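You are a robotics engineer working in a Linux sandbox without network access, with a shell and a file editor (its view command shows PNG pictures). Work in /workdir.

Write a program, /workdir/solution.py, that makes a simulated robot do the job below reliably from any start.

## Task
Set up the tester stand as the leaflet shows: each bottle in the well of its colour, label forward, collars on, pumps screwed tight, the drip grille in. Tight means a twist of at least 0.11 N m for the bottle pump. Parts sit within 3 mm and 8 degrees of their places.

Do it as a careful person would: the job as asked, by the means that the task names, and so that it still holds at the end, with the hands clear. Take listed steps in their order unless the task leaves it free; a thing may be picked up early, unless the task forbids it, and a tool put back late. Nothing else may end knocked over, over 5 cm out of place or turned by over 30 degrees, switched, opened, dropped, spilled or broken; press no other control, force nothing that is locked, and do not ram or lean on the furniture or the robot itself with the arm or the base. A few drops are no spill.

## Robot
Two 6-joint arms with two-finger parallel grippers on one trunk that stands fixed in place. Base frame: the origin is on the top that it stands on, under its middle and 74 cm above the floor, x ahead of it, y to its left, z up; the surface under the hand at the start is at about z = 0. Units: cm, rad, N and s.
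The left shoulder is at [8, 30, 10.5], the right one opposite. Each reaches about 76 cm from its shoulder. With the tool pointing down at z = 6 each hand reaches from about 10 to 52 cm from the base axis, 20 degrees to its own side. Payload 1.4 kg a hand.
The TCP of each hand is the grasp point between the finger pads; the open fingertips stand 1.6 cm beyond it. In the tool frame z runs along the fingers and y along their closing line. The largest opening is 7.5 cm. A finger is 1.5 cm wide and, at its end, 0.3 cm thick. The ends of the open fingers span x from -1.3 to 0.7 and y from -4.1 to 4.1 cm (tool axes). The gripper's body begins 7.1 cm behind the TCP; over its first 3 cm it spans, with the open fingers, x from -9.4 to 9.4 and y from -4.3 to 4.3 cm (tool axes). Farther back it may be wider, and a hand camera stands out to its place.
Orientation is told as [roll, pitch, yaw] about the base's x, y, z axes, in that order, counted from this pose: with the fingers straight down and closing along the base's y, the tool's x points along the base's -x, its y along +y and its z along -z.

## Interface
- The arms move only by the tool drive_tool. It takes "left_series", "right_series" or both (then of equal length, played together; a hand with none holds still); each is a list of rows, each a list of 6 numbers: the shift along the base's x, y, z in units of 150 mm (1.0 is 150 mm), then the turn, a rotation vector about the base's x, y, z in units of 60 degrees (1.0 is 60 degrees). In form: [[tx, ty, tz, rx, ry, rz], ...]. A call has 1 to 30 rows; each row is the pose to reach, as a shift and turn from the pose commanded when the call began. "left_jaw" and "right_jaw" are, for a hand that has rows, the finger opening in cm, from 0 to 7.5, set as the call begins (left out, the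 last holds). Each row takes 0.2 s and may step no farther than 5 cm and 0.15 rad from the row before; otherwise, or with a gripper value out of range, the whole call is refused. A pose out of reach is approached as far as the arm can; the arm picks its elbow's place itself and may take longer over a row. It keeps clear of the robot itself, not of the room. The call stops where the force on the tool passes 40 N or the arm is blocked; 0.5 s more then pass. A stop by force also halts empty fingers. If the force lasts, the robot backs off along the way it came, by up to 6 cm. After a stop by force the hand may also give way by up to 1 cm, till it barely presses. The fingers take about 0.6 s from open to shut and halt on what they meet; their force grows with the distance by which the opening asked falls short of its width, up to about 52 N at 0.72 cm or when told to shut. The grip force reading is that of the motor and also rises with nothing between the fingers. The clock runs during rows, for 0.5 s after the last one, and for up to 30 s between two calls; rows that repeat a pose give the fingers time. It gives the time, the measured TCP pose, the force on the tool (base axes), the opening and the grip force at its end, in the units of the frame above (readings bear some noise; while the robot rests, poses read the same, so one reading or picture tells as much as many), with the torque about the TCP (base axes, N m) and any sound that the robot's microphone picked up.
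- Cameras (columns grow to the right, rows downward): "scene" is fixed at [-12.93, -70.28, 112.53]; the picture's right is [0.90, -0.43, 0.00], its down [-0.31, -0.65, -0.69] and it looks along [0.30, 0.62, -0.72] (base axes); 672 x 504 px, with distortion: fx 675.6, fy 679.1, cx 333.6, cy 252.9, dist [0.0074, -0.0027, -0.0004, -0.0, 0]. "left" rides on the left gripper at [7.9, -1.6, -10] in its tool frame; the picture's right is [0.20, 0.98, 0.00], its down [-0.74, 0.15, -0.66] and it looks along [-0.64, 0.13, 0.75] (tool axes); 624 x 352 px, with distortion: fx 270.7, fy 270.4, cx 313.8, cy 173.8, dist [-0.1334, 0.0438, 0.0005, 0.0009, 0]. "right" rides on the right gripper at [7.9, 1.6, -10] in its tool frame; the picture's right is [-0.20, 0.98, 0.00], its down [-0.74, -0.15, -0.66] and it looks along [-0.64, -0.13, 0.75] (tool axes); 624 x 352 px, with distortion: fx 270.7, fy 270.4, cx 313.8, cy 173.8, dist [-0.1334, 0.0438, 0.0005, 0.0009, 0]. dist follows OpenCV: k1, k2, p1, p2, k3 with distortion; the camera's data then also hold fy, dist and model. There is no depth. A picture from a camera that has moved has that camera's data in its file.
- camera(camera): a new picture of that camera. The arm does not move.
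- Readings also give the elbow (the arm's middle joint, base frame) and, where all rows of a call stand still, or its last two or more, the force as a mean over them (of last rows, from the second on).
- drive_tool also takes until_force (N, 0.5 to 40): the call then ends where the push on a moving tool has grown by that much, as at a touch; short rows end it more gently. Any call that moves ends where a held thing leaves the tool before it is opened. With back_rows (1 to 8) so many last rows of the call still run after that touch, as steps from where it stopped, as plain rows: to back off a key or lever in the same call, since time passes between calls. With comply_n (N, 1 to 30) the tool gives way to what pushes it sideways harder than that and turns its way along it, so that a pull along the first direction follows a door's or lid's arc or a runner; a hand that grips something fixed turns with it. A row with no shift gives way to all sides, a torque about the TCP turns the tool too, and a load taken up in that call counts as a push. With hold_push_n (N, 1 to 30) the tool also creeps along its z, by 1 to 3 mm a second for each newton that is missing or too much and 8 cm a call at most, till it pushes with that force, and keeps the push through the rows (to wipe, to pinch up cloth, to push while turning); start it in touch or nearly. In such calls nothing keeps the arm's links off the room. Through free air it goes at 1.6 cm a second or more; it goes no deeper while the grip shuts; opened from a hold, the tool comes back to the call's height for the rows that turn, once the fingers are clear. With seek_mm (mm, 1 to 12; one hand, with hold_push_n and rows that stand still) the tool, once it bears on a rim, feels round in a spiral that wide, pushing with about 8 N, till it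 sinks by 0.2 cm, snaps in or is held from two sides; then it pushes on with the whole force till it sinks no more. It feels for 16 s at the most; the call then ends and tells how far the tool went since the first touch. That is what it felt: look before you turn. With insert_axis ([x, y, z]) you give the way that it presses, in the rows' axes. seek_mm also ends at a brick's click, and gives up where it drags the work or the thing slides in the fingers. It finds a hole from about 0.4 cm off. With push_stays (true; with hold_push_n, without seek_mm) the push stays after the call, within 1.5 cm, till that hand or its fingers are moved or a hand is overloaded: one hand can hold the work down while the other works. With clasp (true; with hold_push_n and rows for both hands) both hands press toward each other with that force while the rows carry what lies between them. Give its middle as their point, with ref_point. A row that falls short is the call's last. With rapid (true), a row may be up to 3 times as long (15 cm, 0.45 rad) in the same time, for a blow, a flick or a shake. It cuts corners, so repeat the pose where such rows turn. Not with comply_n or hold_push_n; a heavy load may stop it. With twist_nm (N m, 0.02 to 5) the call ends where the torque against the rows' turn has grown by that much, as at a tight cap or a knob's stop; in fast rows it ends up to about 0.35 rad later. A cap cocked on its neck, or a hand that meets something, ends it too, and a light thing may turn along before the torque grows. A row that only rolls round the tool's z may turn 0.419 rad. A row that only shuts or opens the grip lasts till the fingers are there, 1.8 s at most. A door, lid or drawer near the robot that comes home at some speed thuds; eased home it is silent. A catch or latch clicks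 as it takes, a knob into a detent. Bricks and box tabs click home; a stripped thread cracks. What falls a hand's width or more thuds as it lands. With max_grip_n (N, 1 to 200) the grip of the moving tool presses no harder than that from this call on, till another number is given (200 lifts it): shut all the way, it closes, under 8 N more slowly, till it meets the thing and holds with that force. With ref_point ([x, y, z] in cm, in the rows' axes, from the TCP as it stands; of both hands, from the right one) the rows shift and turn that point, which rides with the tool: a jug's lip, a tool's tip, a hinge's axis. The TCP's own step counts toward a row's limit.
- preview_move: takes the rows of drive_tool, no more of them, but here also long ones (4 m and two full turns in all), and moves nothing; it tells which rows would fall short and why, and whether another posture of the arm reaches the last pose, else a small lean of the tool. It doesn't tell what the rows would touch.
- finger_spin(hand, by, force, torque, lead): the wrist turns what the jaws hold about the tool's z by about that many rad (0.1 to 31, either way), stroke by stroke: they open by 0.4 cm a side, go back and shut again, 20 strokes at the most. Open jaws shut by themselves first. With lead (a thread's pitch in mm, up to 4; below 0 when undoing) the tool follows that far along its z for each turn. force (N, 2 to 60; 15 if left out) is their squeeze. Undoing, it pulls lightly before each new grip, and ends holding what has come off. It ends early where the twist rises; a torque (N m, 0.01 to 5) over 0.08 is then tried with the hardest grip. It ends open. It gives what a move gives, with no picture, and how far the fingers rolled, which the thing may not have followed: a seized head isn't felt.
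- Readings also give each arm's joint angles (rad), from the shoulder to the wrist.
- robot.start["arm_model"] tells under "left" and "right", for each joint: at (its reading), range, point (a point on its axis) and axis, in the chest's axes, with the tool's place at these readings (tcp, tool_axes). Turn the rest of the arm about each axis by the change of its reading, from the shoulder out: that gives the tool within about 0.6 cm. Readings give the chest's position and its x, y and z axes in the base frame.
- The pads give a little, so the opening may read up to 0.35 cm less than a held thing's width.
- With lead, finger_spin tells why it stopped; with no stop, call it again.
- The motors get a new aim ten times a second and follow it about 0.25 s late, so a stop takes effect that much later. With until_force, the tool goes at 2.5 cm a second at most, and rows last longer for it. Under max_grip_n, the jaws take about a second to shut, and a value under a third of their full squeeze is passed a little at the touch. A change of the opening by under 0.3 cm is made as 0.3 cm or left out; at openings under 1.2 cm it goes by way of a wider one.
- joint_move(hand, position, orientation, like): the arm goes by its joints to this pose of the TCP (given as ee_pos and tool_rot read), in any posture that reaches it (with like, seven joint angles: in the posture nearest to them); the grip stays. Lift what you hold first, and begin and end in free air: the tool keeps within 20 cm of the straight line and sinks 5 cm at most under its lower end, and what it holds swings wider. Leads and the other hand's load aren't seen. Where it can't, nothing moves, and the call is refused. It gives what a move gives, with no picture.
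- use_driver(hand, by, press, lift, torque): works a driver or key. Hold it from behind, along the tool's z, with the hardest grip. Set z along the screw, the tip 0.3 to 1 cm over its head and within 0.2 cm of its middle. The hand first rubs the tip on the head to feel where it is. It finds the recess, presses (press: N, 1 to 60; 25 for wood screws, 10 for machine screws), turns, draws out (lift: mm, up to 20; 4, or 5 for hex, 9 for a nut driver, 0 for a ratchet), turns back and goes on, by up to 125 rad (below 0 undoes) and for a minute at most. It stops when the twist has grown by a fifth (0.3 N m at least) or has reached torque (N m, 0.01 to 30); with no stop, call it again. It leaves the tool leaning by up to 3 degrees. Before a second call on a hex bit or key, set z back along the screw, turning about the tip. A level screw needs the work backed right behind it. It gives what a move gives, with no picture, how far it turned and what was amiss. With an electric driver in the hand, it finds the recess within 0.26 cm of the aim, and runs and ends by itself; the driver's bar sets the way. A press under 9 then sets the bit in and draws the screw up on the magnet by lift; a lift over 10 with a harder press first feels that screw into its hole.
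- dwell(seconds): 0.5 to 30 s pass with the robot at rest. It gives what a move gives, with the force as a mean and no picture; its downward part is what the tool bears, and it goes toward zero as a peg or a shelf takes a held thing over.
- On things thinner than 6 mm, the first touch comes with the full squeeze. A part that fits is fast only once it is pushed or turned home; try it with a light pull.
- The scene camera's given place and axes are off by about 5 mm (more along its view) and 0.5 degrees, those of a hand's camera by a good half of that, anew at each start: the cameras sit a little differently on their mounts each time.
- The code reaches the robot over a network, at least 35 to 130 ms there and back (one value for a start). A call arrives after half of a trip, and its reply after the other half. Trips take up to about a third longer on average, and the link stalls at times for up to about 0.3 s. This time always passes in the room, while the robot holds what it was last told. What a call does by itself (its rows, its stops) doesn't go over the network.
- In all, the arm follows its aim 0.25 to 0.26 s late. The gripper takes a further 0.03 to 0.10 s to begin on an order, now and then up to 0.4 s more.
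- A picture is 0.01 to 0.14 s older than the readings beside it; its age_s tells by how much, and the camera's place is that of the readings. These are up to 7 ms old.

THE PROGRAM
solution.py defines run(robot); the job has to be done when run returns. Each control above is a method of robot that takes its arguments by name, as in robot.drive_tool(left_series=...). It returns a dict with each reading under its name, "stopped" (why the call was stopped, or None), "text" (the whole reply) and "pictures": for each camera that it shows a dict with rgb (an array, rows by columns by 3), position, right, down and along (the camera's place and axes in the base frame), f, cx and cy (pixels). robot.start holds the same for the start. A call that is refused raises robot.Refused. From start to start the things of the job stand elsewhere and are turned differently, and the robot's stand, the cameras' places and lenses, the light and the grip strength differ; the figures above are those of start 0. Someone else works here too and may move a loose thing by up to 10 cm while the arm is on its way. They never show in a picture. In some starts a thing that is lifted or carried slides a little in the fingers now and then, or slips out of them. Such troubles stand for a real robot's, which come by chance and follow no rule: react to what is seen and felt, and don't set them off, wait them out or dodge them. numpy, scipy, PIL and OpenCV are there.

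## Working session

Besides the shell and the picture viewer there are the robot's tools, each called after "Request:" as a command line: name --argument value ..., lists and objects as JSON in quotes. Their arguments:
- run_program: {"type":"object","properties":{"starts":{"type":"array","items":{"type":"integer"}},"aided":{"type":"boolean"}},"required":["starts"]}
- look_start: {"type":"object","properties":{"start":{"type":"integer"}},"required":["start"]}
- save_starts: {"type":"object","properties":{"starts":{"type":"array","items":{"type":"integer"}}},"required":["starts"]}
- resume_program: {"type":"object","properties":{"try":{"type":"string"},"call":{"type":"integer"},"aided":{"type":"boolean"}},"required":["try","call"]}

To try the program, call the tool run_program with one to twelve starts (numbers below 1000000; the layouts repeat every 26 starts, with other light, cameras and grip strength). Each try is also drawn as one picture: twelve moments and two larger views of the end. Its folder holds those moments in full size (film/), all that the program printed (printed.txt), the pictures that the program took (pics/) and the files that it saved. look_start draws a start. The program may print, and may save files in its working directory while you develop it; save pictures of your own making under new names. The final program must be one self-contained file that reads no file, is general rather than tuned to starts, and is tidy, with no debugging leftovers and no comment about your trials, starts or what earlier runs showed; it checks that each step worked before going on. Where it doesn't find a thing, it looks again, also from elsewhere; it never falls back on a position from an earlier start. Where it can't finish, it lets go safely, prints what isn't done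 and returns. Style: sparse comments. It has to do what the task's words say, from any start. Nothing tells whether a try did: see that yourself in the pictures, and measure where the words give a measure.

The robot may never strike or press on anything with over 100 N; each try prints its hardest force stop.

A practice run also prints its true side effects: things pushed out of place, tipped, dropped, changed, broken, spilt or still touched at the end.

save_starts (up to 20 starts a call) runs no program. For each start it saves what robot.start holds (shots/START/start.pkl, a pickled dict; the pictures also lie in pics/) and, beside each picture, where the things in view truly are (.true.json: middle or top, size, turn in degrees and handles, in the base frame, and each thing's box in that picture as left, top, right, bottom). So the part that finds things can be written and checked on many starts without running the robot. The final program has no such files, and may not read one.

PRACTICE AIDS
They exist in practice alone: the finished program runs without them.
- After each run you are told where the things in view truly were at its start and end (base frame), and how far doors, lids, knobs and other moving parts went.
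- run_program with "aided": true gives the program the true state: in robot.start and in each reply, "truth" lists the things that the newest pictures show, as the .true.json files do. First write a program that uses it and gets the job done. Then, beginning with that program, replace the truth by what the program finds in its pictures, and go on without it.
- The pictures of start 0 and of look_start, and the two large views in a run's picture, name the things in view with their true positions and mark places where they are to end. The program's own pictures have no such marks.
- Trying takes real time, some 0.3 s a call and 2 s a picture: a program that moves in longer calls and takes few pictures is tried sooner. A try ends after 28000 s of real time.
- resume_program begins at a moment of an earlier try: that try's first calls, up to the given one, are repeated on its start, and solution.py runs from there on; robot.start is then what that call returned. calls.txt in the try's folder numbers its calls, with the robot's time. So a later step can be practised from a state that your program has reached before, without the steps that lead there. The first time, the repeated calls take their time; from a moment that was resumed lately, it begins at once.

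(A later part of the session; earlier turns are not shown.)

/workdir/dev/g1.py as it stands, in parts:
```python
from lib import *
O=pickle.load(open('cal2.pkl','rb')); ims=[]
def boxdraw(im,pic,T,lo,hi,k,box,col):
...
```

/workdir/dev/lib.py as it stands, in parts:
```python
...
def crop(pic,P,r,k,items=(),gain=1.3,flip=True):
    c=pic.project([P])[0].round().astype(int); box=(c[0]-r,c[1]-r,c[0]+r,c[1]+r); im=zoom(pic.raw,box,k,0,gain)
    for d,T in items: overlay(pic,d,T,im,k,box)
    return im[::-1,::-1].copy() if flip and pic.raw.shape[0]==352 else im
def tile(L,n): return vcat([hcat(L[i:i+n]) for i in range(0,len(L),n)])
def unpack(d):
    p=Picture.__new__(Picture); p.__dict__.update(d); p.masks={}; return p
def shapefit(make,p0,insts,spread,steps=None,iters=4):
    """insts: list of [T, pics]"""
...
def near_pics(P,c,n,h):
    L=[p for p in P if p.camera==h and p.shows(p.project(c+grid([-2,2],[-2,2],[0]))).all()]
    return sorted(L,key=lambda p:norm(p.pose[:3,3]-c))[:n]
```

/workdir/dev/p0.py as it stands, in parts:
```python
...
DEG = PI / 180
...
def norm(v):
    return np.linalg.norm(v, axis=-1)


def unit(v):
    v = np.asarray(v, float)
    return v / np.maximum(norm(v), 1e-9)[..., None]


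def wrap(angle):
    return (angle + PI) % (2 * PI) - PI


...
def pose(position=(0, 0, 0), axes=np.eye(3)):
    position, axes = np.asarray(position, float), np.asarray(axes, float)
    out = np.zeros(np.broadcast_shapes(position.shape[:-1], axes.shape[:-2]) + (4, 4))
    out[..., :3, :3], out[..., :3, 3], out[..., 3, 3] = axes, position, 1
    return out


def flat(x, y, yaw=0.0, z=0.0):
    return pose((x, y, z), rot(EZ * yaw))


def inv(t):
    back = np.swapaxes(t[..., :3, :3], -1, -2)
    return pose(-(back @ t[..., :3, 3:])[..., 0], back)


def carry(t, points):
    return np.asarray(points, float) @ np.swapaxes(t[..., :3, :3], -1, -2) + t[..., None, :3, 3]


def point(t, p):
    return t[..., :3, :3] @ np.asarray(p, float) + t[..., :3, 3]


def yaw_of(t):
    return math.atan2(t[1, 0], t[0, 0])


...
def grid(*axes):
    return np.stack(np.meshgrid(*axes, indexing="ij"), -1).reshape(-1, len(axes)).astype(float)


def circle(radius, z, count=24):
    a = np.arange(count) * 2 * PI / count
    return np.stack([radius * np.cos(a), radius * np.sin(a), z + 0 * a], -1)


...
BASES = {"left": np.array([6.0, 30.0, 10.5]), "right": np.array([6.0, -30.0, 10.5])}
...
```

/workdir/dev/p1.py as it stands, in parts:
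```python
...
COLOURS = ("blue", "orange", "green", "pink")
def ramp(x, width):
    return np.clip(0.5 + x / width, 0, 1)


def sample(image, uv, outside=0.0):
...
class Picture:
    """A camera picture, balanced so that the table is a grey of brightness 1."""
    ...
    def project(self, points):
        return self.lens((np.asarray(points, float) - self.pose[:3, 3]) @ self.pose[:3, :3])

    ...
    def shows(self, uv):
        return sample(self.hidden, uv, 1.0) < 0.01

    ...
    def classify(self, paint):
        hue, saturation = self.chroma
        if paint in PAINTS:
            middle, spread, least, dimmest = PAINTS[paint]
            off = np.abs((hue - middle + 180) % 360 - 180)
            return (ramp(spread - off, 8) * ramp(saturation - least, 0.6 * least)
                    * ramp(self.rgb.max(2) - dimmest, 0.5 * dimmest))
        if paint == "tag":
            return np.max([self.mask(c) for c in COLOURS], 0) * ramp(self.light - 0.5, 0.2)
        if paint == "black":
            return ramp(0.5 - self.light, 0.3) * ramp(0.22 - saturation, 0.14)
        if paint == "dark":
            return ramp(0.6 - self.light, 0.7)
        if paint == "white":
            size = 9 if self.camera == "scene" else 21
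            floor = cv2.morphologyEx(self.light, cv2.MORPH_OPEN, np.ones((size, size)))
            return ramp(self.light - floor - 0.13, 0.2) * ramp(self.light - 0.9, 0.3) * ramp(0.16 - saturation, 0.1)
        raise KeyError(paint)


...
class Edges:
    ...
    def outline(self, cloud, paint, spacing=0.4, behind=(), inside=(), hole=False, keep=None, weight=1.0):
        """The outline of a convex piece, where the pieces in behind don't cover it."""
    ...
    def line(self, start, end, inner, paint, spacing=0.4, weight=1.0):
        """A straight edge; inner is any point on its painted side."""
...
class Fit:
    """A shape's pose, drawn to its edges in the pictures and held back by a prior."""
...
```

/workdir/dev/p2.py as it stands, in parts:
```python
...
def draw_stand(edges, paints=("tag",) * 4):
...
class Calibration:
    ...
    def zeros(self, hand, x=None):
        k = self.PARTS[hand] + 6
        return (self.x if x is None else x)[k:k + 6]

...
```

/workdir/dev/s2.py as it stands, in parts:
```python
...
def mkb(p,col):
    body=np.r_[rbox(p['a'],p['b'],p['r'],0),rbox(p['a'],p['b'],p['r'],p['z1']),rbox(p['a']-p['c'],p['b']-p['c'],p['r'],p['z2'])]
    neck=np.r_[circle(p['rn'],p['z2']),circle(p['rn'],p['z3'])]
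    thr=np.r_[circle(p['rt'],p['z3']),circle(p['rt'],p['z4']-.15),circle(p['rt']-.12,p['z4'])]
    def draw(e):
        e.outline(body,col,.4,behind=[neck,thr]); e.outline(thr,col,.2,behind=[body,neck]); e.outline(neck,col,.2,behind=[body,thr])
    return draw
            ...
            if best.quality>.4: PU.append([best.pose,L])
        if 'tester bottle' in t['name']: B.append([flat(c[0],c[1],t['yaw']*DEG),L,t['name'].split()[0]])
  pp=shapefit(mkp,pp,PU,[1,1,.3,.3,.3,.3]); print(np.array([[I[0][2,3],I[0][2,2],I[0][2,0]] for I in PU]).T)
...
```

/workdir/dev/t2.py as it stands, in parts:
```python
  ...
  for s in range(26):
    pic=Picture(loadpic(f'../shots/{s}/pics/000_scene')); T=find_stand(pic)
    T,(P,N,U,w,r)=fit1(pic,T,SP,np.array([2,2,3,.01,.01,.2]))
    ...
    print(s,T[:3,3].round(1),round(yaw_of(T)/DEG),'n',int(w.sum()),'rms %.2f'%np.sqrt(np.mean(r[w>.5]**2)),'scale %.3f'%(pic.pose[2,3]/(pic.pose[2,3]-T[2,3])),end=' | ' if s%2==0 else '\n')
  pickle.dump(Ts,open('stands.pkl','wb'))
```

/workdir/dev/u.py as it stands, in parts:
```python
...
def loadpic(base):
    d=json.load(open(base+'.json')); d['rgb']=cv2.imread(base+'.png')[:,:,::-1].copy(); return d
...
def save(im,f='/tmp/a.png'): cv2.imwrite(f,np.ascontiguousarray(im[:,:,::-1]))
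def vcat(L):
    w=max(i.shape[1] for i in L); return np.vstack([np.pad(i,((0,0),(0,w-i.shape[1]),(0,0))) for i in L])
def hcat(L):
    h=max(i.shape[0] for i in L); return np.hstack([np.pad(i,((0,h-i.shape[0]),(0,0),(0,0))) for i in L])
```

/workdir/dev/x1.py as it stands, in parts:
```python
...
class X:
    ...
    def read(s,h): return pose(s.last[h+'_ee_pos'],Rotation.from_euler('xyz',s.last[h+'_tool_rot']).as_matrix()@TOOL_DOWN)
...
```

View /tmp/m.png

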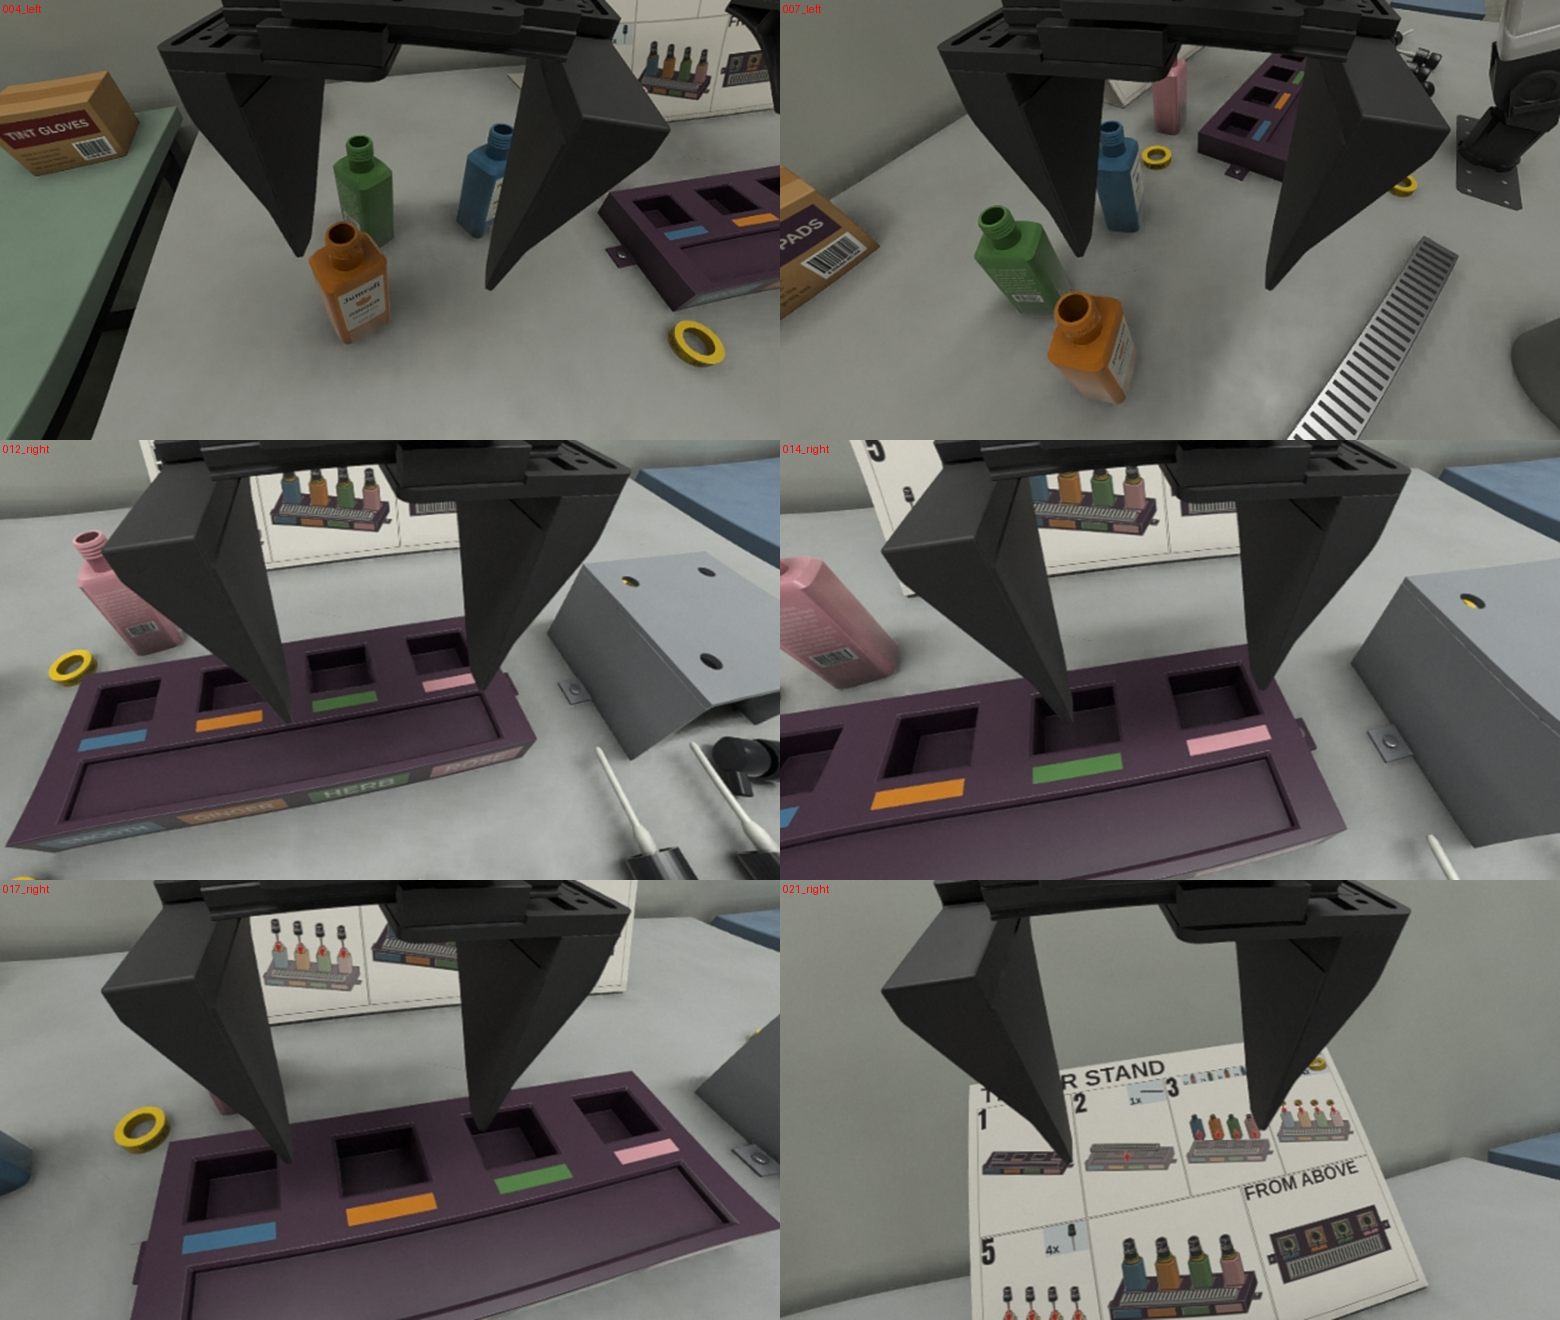

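```bash
cd /workdir/dev; cat > m1.py <<'E'
from lib import *
O=pickle.load(open('cal2.pkl','rb'))
xs=np.arange(-17.5,17.5,.025); ys=np.arange(7,-7,-.025)
G=grid(ys,xs,[3.2])[:,[1,0,2]]
acc=0;W=0
for s,(h,S,z,P) in O.items():
    for p in P:
        p=unpack(p)
        if p.camera!=h: continue
        uv=p.project(carry(S,G)); ok=p.shows(uv)
        d=p.pose[:3,3]-carry(S,G); w=ok*(d[:,2]/norm(d))**2/norm(d)**4
        acc=acc+sample(p.rgb,uv)*w[:,None]; W=W+w
im=(acc/np.maximum(W,1e-12)[:,None]).reshape(len(ys),len(xs),3)
np.save('/tmp/top.npy',im)
g=im.mean(2)
def edges(prof,ax):
    d=np.abs(np.gradient(ndimage.gaussian_filter1d(prof,1))); k=[i for i in range(1,len(d)-1) if d[i]>d[i-1] and d[i]>=d[i+1] and d[i]>.0012]
    return [(round(ax[i],2),round(float(np.gradient(prof)[i])*100,1)) for i in k]
print('x wells',edges(g[(ys>1.8)&(ys<3.8)].mean(0),xs))
print('x trough',edges(g[(ys>-4.5)&(ys<-2.5)].mean(0),xs))
print('y',edges(g[:,abs((xs+16.4)%8.2-4.1)<1.5].mean(1),ys))
save((np.clip(im*1.3,0,1)**.7*255).astype(np.uint8))
E
python m1.py
```

```text
x wells [(np.float64(-16.43), -4.3), (np.float64(-14.55), -1.6), (np.float64(-13.33), 0.1), (np.float64(-9.78), 1.9), (np.float64(-6.65), -1.2), (np.float64(-6.53), -1.3), (np.float64(-4.0), -0.1), (np.float64(-2.85), -0.4), (np.float64(-1.78), 1.6), (np.float64(-1.6), 1.6), (np.float64(1.65), -1.6), (np.float64(4.45), -0.2), (np.float64(6.4), 1.6), (np.float64(9.8), -1.9), (np.float64(11.75), -0.1), (np.float64(14.52), 1.5), (np.float64(16.42), 3.2), (np.float64(17.12), -0.1)]
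x trough [(np.float64(-17.45), -0.2), (np.float64(-17.25), -0.1), (np.float64(-16.98), -0.2), (np.float64(-16.43), -3.5), (np.float64(-14.18), -1.3), (np.float64(-13.98), -1.1), (np.float64(-13.65), 1.0), (np.float64(-4.83), 0.2), (np.float64(-4.65), 0.2), (np.float64(-4.45), 0.2), (np.float64(-4.13), 0.2), (np.float64(-4.0), 0.2), (np.float64(-3.83), 0.1), (np.float64(-3.73), 0.1), (np.float64(13.52), -0.8), (np.float64(14.15), 1.3), (np.float64(16.42), 1.9), (np.float64(16.85), 0.3), (np.float64(17.25), 1.0)]
y [(np.float64(6.25), -4.5), (np.float64(5.0), 0.4), (np.float64(4.75), -1.4), (np.float64(4.55), -1.8), (np.float64(3.72), 0.2), (np.float64(3.45), 0.1), (np.float64(2.77), 0.3), (np.float64(2.25), 0.3), (np.float64(0.75), 1.6), (np.float64(0.1), 3.6), (np.float64(-0.83), -3.7), (np.float64(-1.3), 0.4), (np.float64(-1.5), -1.9), (np.float64(-2.03), 1.1), (np.float64(-5.3), -0.5), (np.float64(-5.6), 1.0), (np.float64(-6.05), 0.7), (np.float64(-6.2), -1.4), (np.float64(-6.58), 1.3)]
```

View /tmp/a.png

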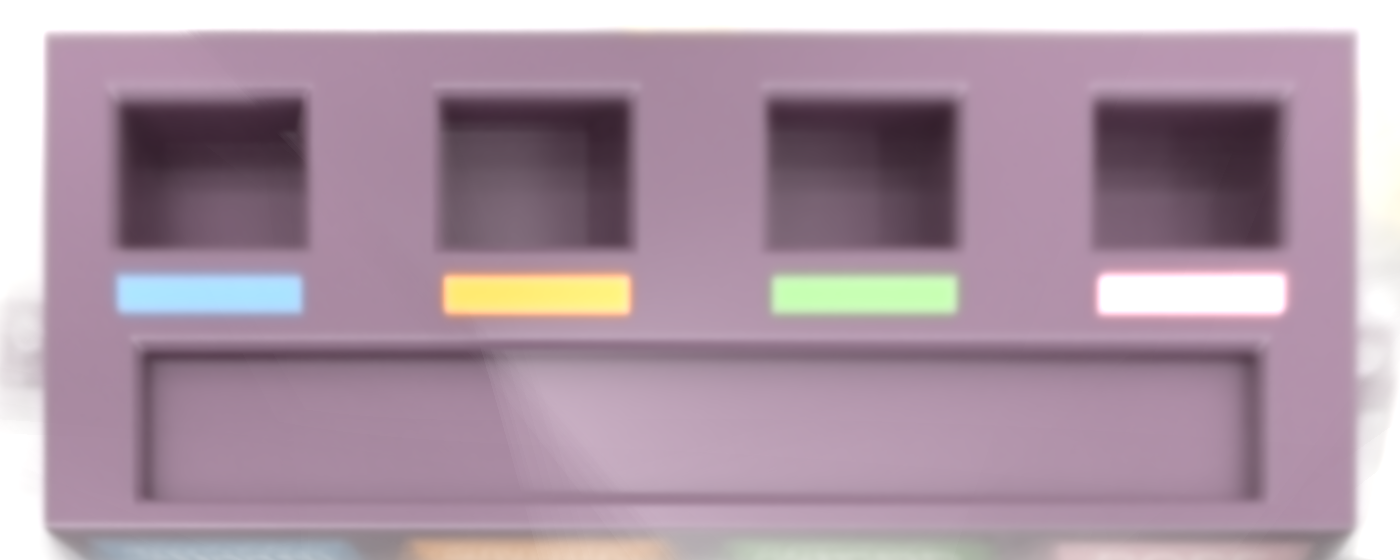

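```bash
cd /workdir/dev; cat > m2.py <<'E'
from lib import *
from s2 import mkb
O=pickle.load(open('cal2.pkl','rb'))
pb=dict(a=2.27,b=1.77,r=.55,z1=8.55,c=.32,z2=9.0,rn=1.0,z3=10.15,rt=1.1,z4=11.35)
ims=[];gr=[]
for s,(h,S,z,P) in O.items():
    P=[unpack(p) for p in P]
    for t in P[0].truth:
        c=np.array(t['centre'])
        if 'tester bottle' in t['name']:
            L=near_pics(P,c,10,h)
            if len(L)<2: continue
            f=Fit(mkb(pb,t['name'].split()[0]),flat(c[0],c[1],t['yaw']*DEG),L,[1,1,.2,.01,.01,.03],(8,5,3,2))
            for sd in(-1,1):
                n=f.pose[:3,1]*sd
                p=max(L,key=lambda p:unit(p.pose[:3,3]-c)@n/norm(p.pose[:3,3]-c)); v=unit(p.pose[:3,3]-c)@n/norm(p.pose[:3,3]-c)
                if v>.017:
                    xs=np.arange(-3,3,.025); zs=np.arange(12,-.5,-.025); G=grid(zs,xs*-sd,[sd*1.8])[:,[1,2,0]]
                    im=(np.clip(sample(p.rgb,p.project(carry(f.pose,G))).reshape(len(zs),len(xs),3)*.6,0,1)**.8*255).astype(np.uint8)
                    for k in range(12): cv2.putText(im,str(k),(0,int((12-k)*40)+4),0,.4,(255,0,0)); cv2.line(im,(14,(12-k)*40),(24,(12-k)*40),(255,0,0))
                    for k in range(-2,3): cv2.line(im,(120+40*k,490),(120+40*k,500),(255,0,0))
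                    ims.append((v,im))
        if 'grille' in t['name']:
            T=flat(c[0],c[1],t['yaw']*DEG); T[:3,3]+=0
            L=sorted([p for p in P if p.camera==h],key=lambda p:-p.shows(p.project(carry(T,grid(np.arange(-14,15.),[0],[1.4])))).sum()/norm(p.pose[:3,3]-c))
            xs=np.arange(-15.5,15.5,.025); ys=np.arange(3,-3,-.025); G=grid(ys,xs,[1.4])[:,[1,0,2]]
            p=L[0]; gr.append((np.clip(sample(p.rgb,p.project(carry(T,G))).reshape(len(ys),len(xs),3)*.6,0,1)**.8*255).astype(np.uint8))
ims.sort(key=lambda a:-a[0])
save(vcat([hcat([i for v,i in ims[:5]])]+gr[:3]))
E
python m2.py
```

```text
(no output)
```

View /tmp/a.png

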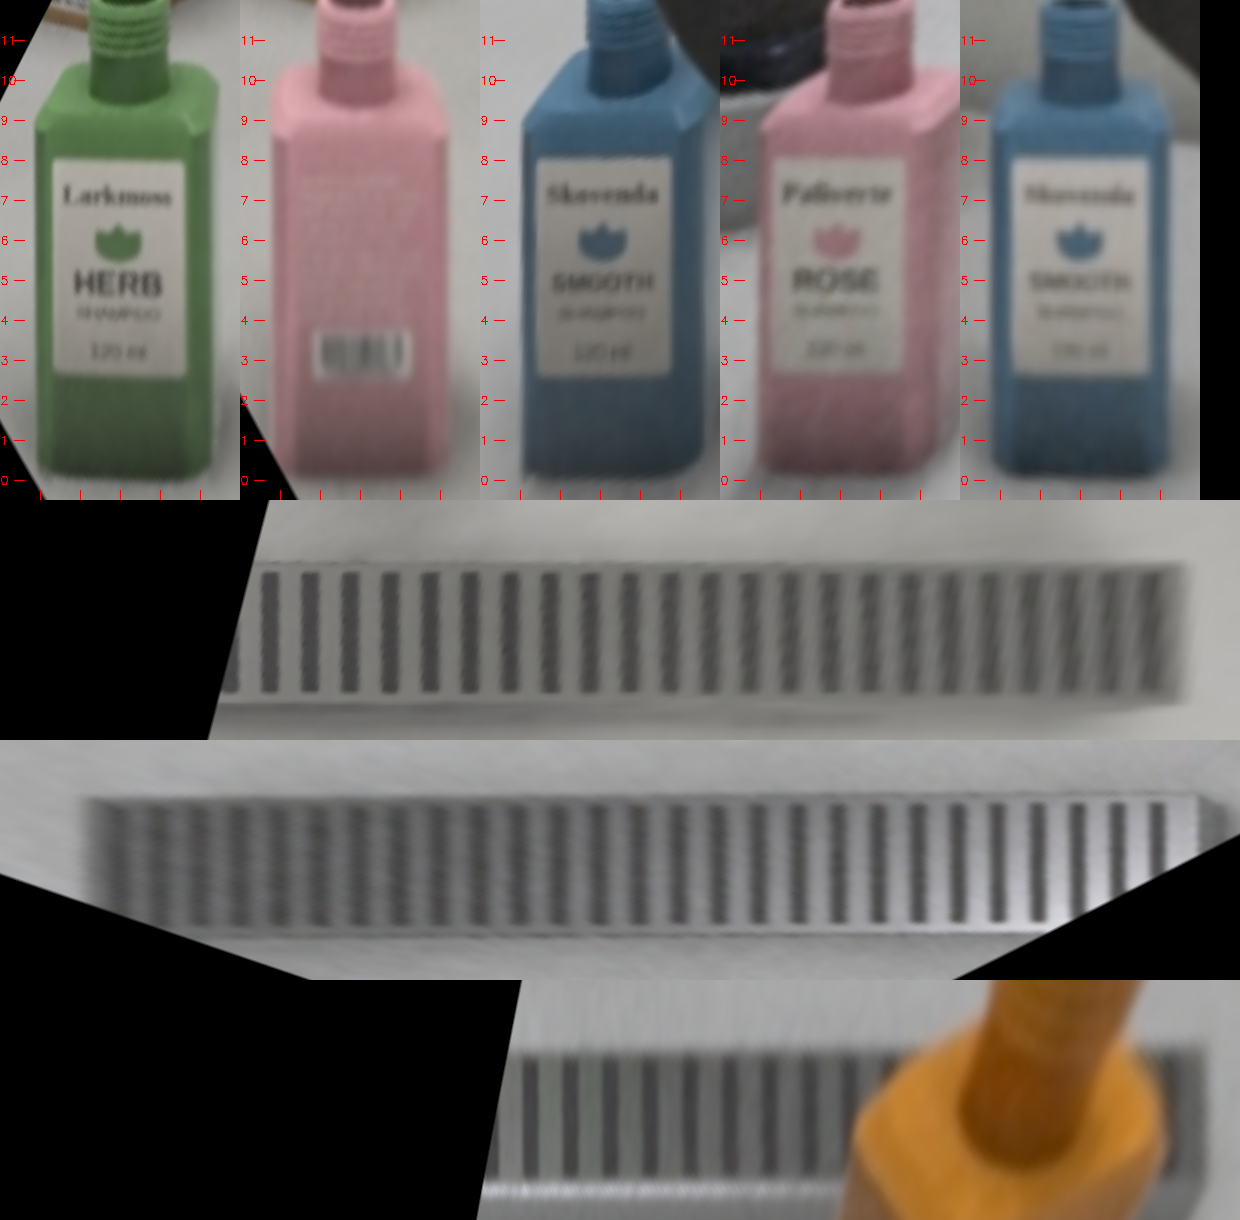

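```bash
cd /workdir/dev; cat > m3.py <<'E'
from lib import *
Ts=pickle.load(open('stands.pkl','rb'))
import collections
N=collections.Counter(); R=collections.defaultdict(list); ims=[]
for s in range(26):
    S=Ts[s].copy(); S=flat(S[0,3],S[1,3],yaw_of(S)); th={}
    for c in('scene','left','right'):
        for t in json.load(open(f'../shots/{s}/pics/000_{c}.true.json'))['things']: th[(t['name'],tuple(t['centre']))]=t
    for t in th.values():
        n=t['name']; k='carton' if 'carton' in n else 'bottle' if 'tester bottle' in n else n; N[(k,tuple(t['size']) if k in('carton','leaflet') else 0)]+=1
        R[k].append(np.r_[point(inv(S),t['centre']),wrap(t['yaw']*DEG-yaw_of(S))/DEG,min(norm((t['centre']-b)[:2]) for b in BASES.values())])
    if s<24:
        p=Picture(loadpic(f'../shots/{s}/pics/000_scene'))
        xs=np.arange(8,48,.2); ys=np.arange(20,-20,-.2); G=grid(ys,xs,[8.5])[:,[1,0,2]]
        im=(np.clip(sample(p.rgb,p.project(carry(S,G))).reshape(len(ys),len(xs),3)*.6,0,1)**.8*255).astype(np.uint8); cv2.putText(im,str(s),(3,12),0,.45,(255,0,0)); ims.append(im)
print(N)
for k,v in R.items(): v=np.array(v); print(k,len(v),v.min(0),v.max(0))
print(np.array(R['carton']).round(0)[:,[0,1,3]].tolist())
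save(tile(ims,8))
E
python m3.py
```

```text
Counter({('bottle', 0): 103, ('bottle pump', 0): 102, ('tester collar', 0): 100, ('drip grille', 0): 26, ('leaflet', (42.0, 19.3, 26.5)): 25, ('carton', (13.0, 10.0, 9.0)): 20, ('small mirror', 0): 1})
bottle 103 [ -50.095  -28.585    5.7   -175.797   12.175] [  7.804  26.443   5.7   174.46   74.82 ]
tester collar 100 [ -39.905  -32.158    0.5   -175.874    9.546] [ 46.114  16.534   0.5   176.321  55.531]
drip grille 26 [ -56.371  -24.302    0.7   -176.048   11.289] [ -8.884   0.67    0.7   177.843  51.472]
bottle pump 102 [ -16.759  -26.078    1.2   -179.037   11.595] [ 46.172  20.764   4.3   177.46   56.372]
leaflet 25 [-9.04  27.306 13.3   -5.398 45.063] [15.462 32.778 13.3    9.171 66.772]
carton 20 [-83.115  31.463   4.5     0.419  28.018] [-47.148  34.782   4.5     8.46   68.877]
small mirror 1 [-95.466  12.179   4.7   -20.157  58.242] [-95.466  12.179   4.7   -20.157  58.242]
[[-55.0, 34.0, 1.0], [-83.0, 34.0, 8.0], [-53.0, 33.0, 0.0], [-47.0, 34.0, 1.0], [-75.0, 34.0, 8.0], [-54.0, 33.0, 1.0], [-55.0, 34.0, 1.0], [-53.0, 31.0, 1.0], [-54.0, 33.0, 1.0], [-62.0, 34.0, 1.0], [-54.0, 35.0, 1.0], [-61.0, 34.0, 1.0], [-55.0, 34.0, 1.0], [-55.0, 35.0, 1.0], [-83.0, 35.0, 8.0], [-58.0, 32.0, 1.0], [-55.0, 34.0, 1.0], [-55.0, 35.0, 1.0], [-83.0, 35.0, 8.0], [-54.0, 33.0, 1.0]]
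```

View /tmp/a.png

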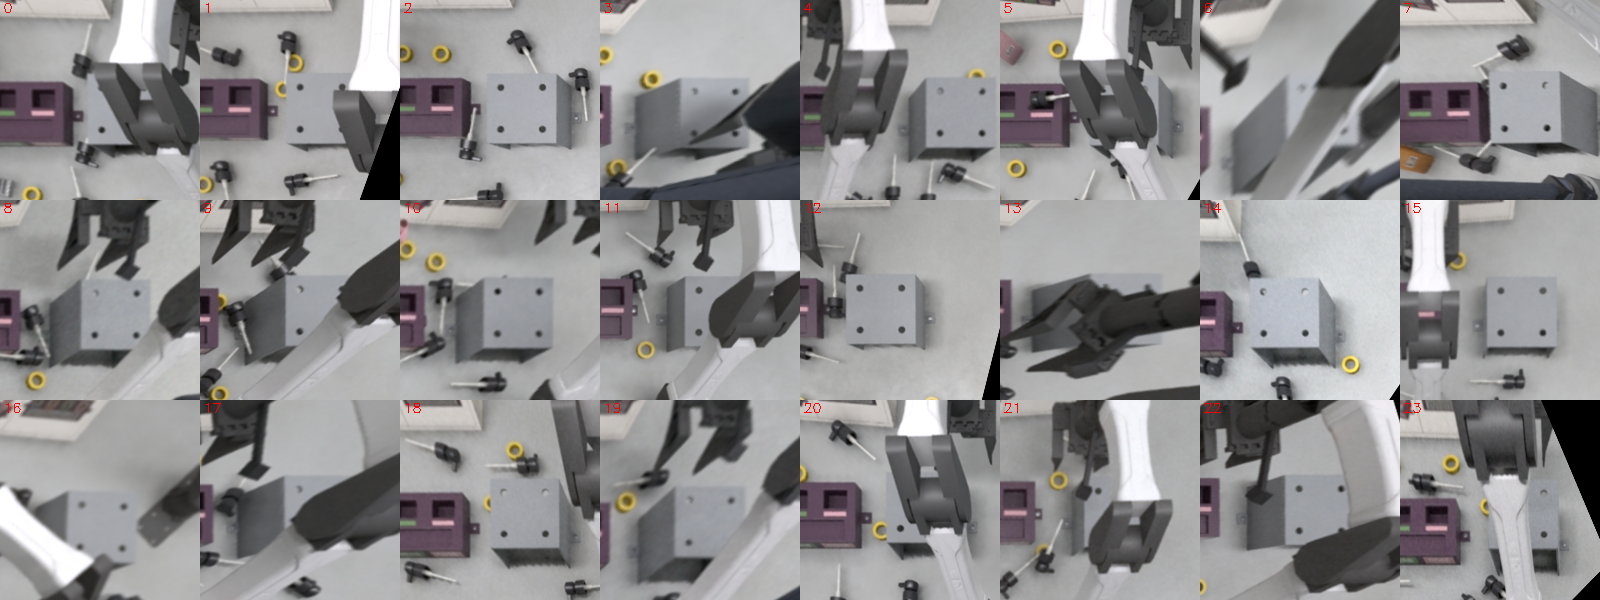

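```bash
cd /workdir/dev; python - <<'E'
import re
s=open('p1.py').read()
s=s.replace('''        if paint == "dark":
            return ramp(0.6 - self.light, 0.7)
''','''        if paint == "dark":
            return ramp(0.6 - self.light, 0.7)
        if paint in ("shade", "shine"):
            return np.log(self.light + 0.05) * (1.5 if paint == "shine" else -1.1)
''')
open('p1.py','w').write(s)
E
cat > m4.py <<'E'
from lib import *
Ts=pickle.load(open('stands.pkl','rb'))
def scene(s):
    p=Picture(loadpic(f'../shots/{s}/pics/000_scene')); p.camera='scene'
    S=flat(Ts[s][0,3],Ts[s][1,3],yaw_of(Ts[s]))
    f=Fit(lambda e:draw_stand(e,COLOURS),S,[p],[2,2,1,.009,.009,.1],(6,4,3,2,2)); p.pose=inv(f.pose)@p.pose; return p,inv(f.pose)
def mk(p):
    def draw(e):
        e.outline(grid([-p['a'],p['a']],[-p['b'],p['b']],[0,p['h']]),'shade',.8)
        for c in grid([-p['p'],p['p']],[-p['p'],p['p']],[0]): e.outline(circle(p['r'],p['h'],12)+c,'shade',.4,weight=2)
    return draw
I=[[flat(32,-2.3),[scene(s)[0]]] for s in(2,4,7,10,12,14,15,18)]
p=shapefit(mk,dict(a=7,b=7,h=8.5,p=4.1,r=.6),I,[3,2,.01,.001,.001,.03],iters=8)
print(np.array([np.r_[i[0][:2,3],yaw_of(i[0])/DEG] for i in I]).T)
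ims=[crop(i[1][0],i[0][:3,3]+[0,0,4],62,3,[(mk(p),i[0])]) for i in I]
L=[]
for s in(0,2,4,14):
    pic,B=scene(s); t=[t for t in json.load(open(f'../shots/{s}/pics/000_scene.true.json'))['things'] if t['name']=='leaflet'][0]
    T=B@flat(*t['centre'][:2],t['yaw']*DEG)
    def d(e):
        for y in(-9.65,0,9.65):
            for x in(-21,21): e.line((x,-9.65,0),(x,y,26.5),np.zeros(3),'shade',.5)
        e.line((-21,-9.65,0),(21,-9.65,0),np.zeros(3),'shade',.5);e.line((-21,0,26.5),(21,0,26.5),np.zeros(3),'shade',.5)
    L.append(crop(pic,T[:3,3]+[0,0,12],130,1.45,[(d,T)],gain=.9))
save(vcat([tile(ims[:4],4),tile(L,4)]))
E
python m4.py
```

```text
{'a': 7.311, 'b': 6.665, 'h': 7.903, 'p': 4.228, 'r': 0.681} sd [0.038 0.035 0.079 0.012 0.012] q [0.62 0.26 0.17 0.75 0.29 0.19 0.6  0.44]
[[31.639 34.041 30.834 32.221 32.314 32.166 32.11  31.636]
 [-1.545 -1.428 -1.164 -1.47  -1.523 -1.76  -1.437 -1.347]
 [ 0.03   0.536  0.082 -0.28   0.071 -6.587 -0.091  0.586]]
```

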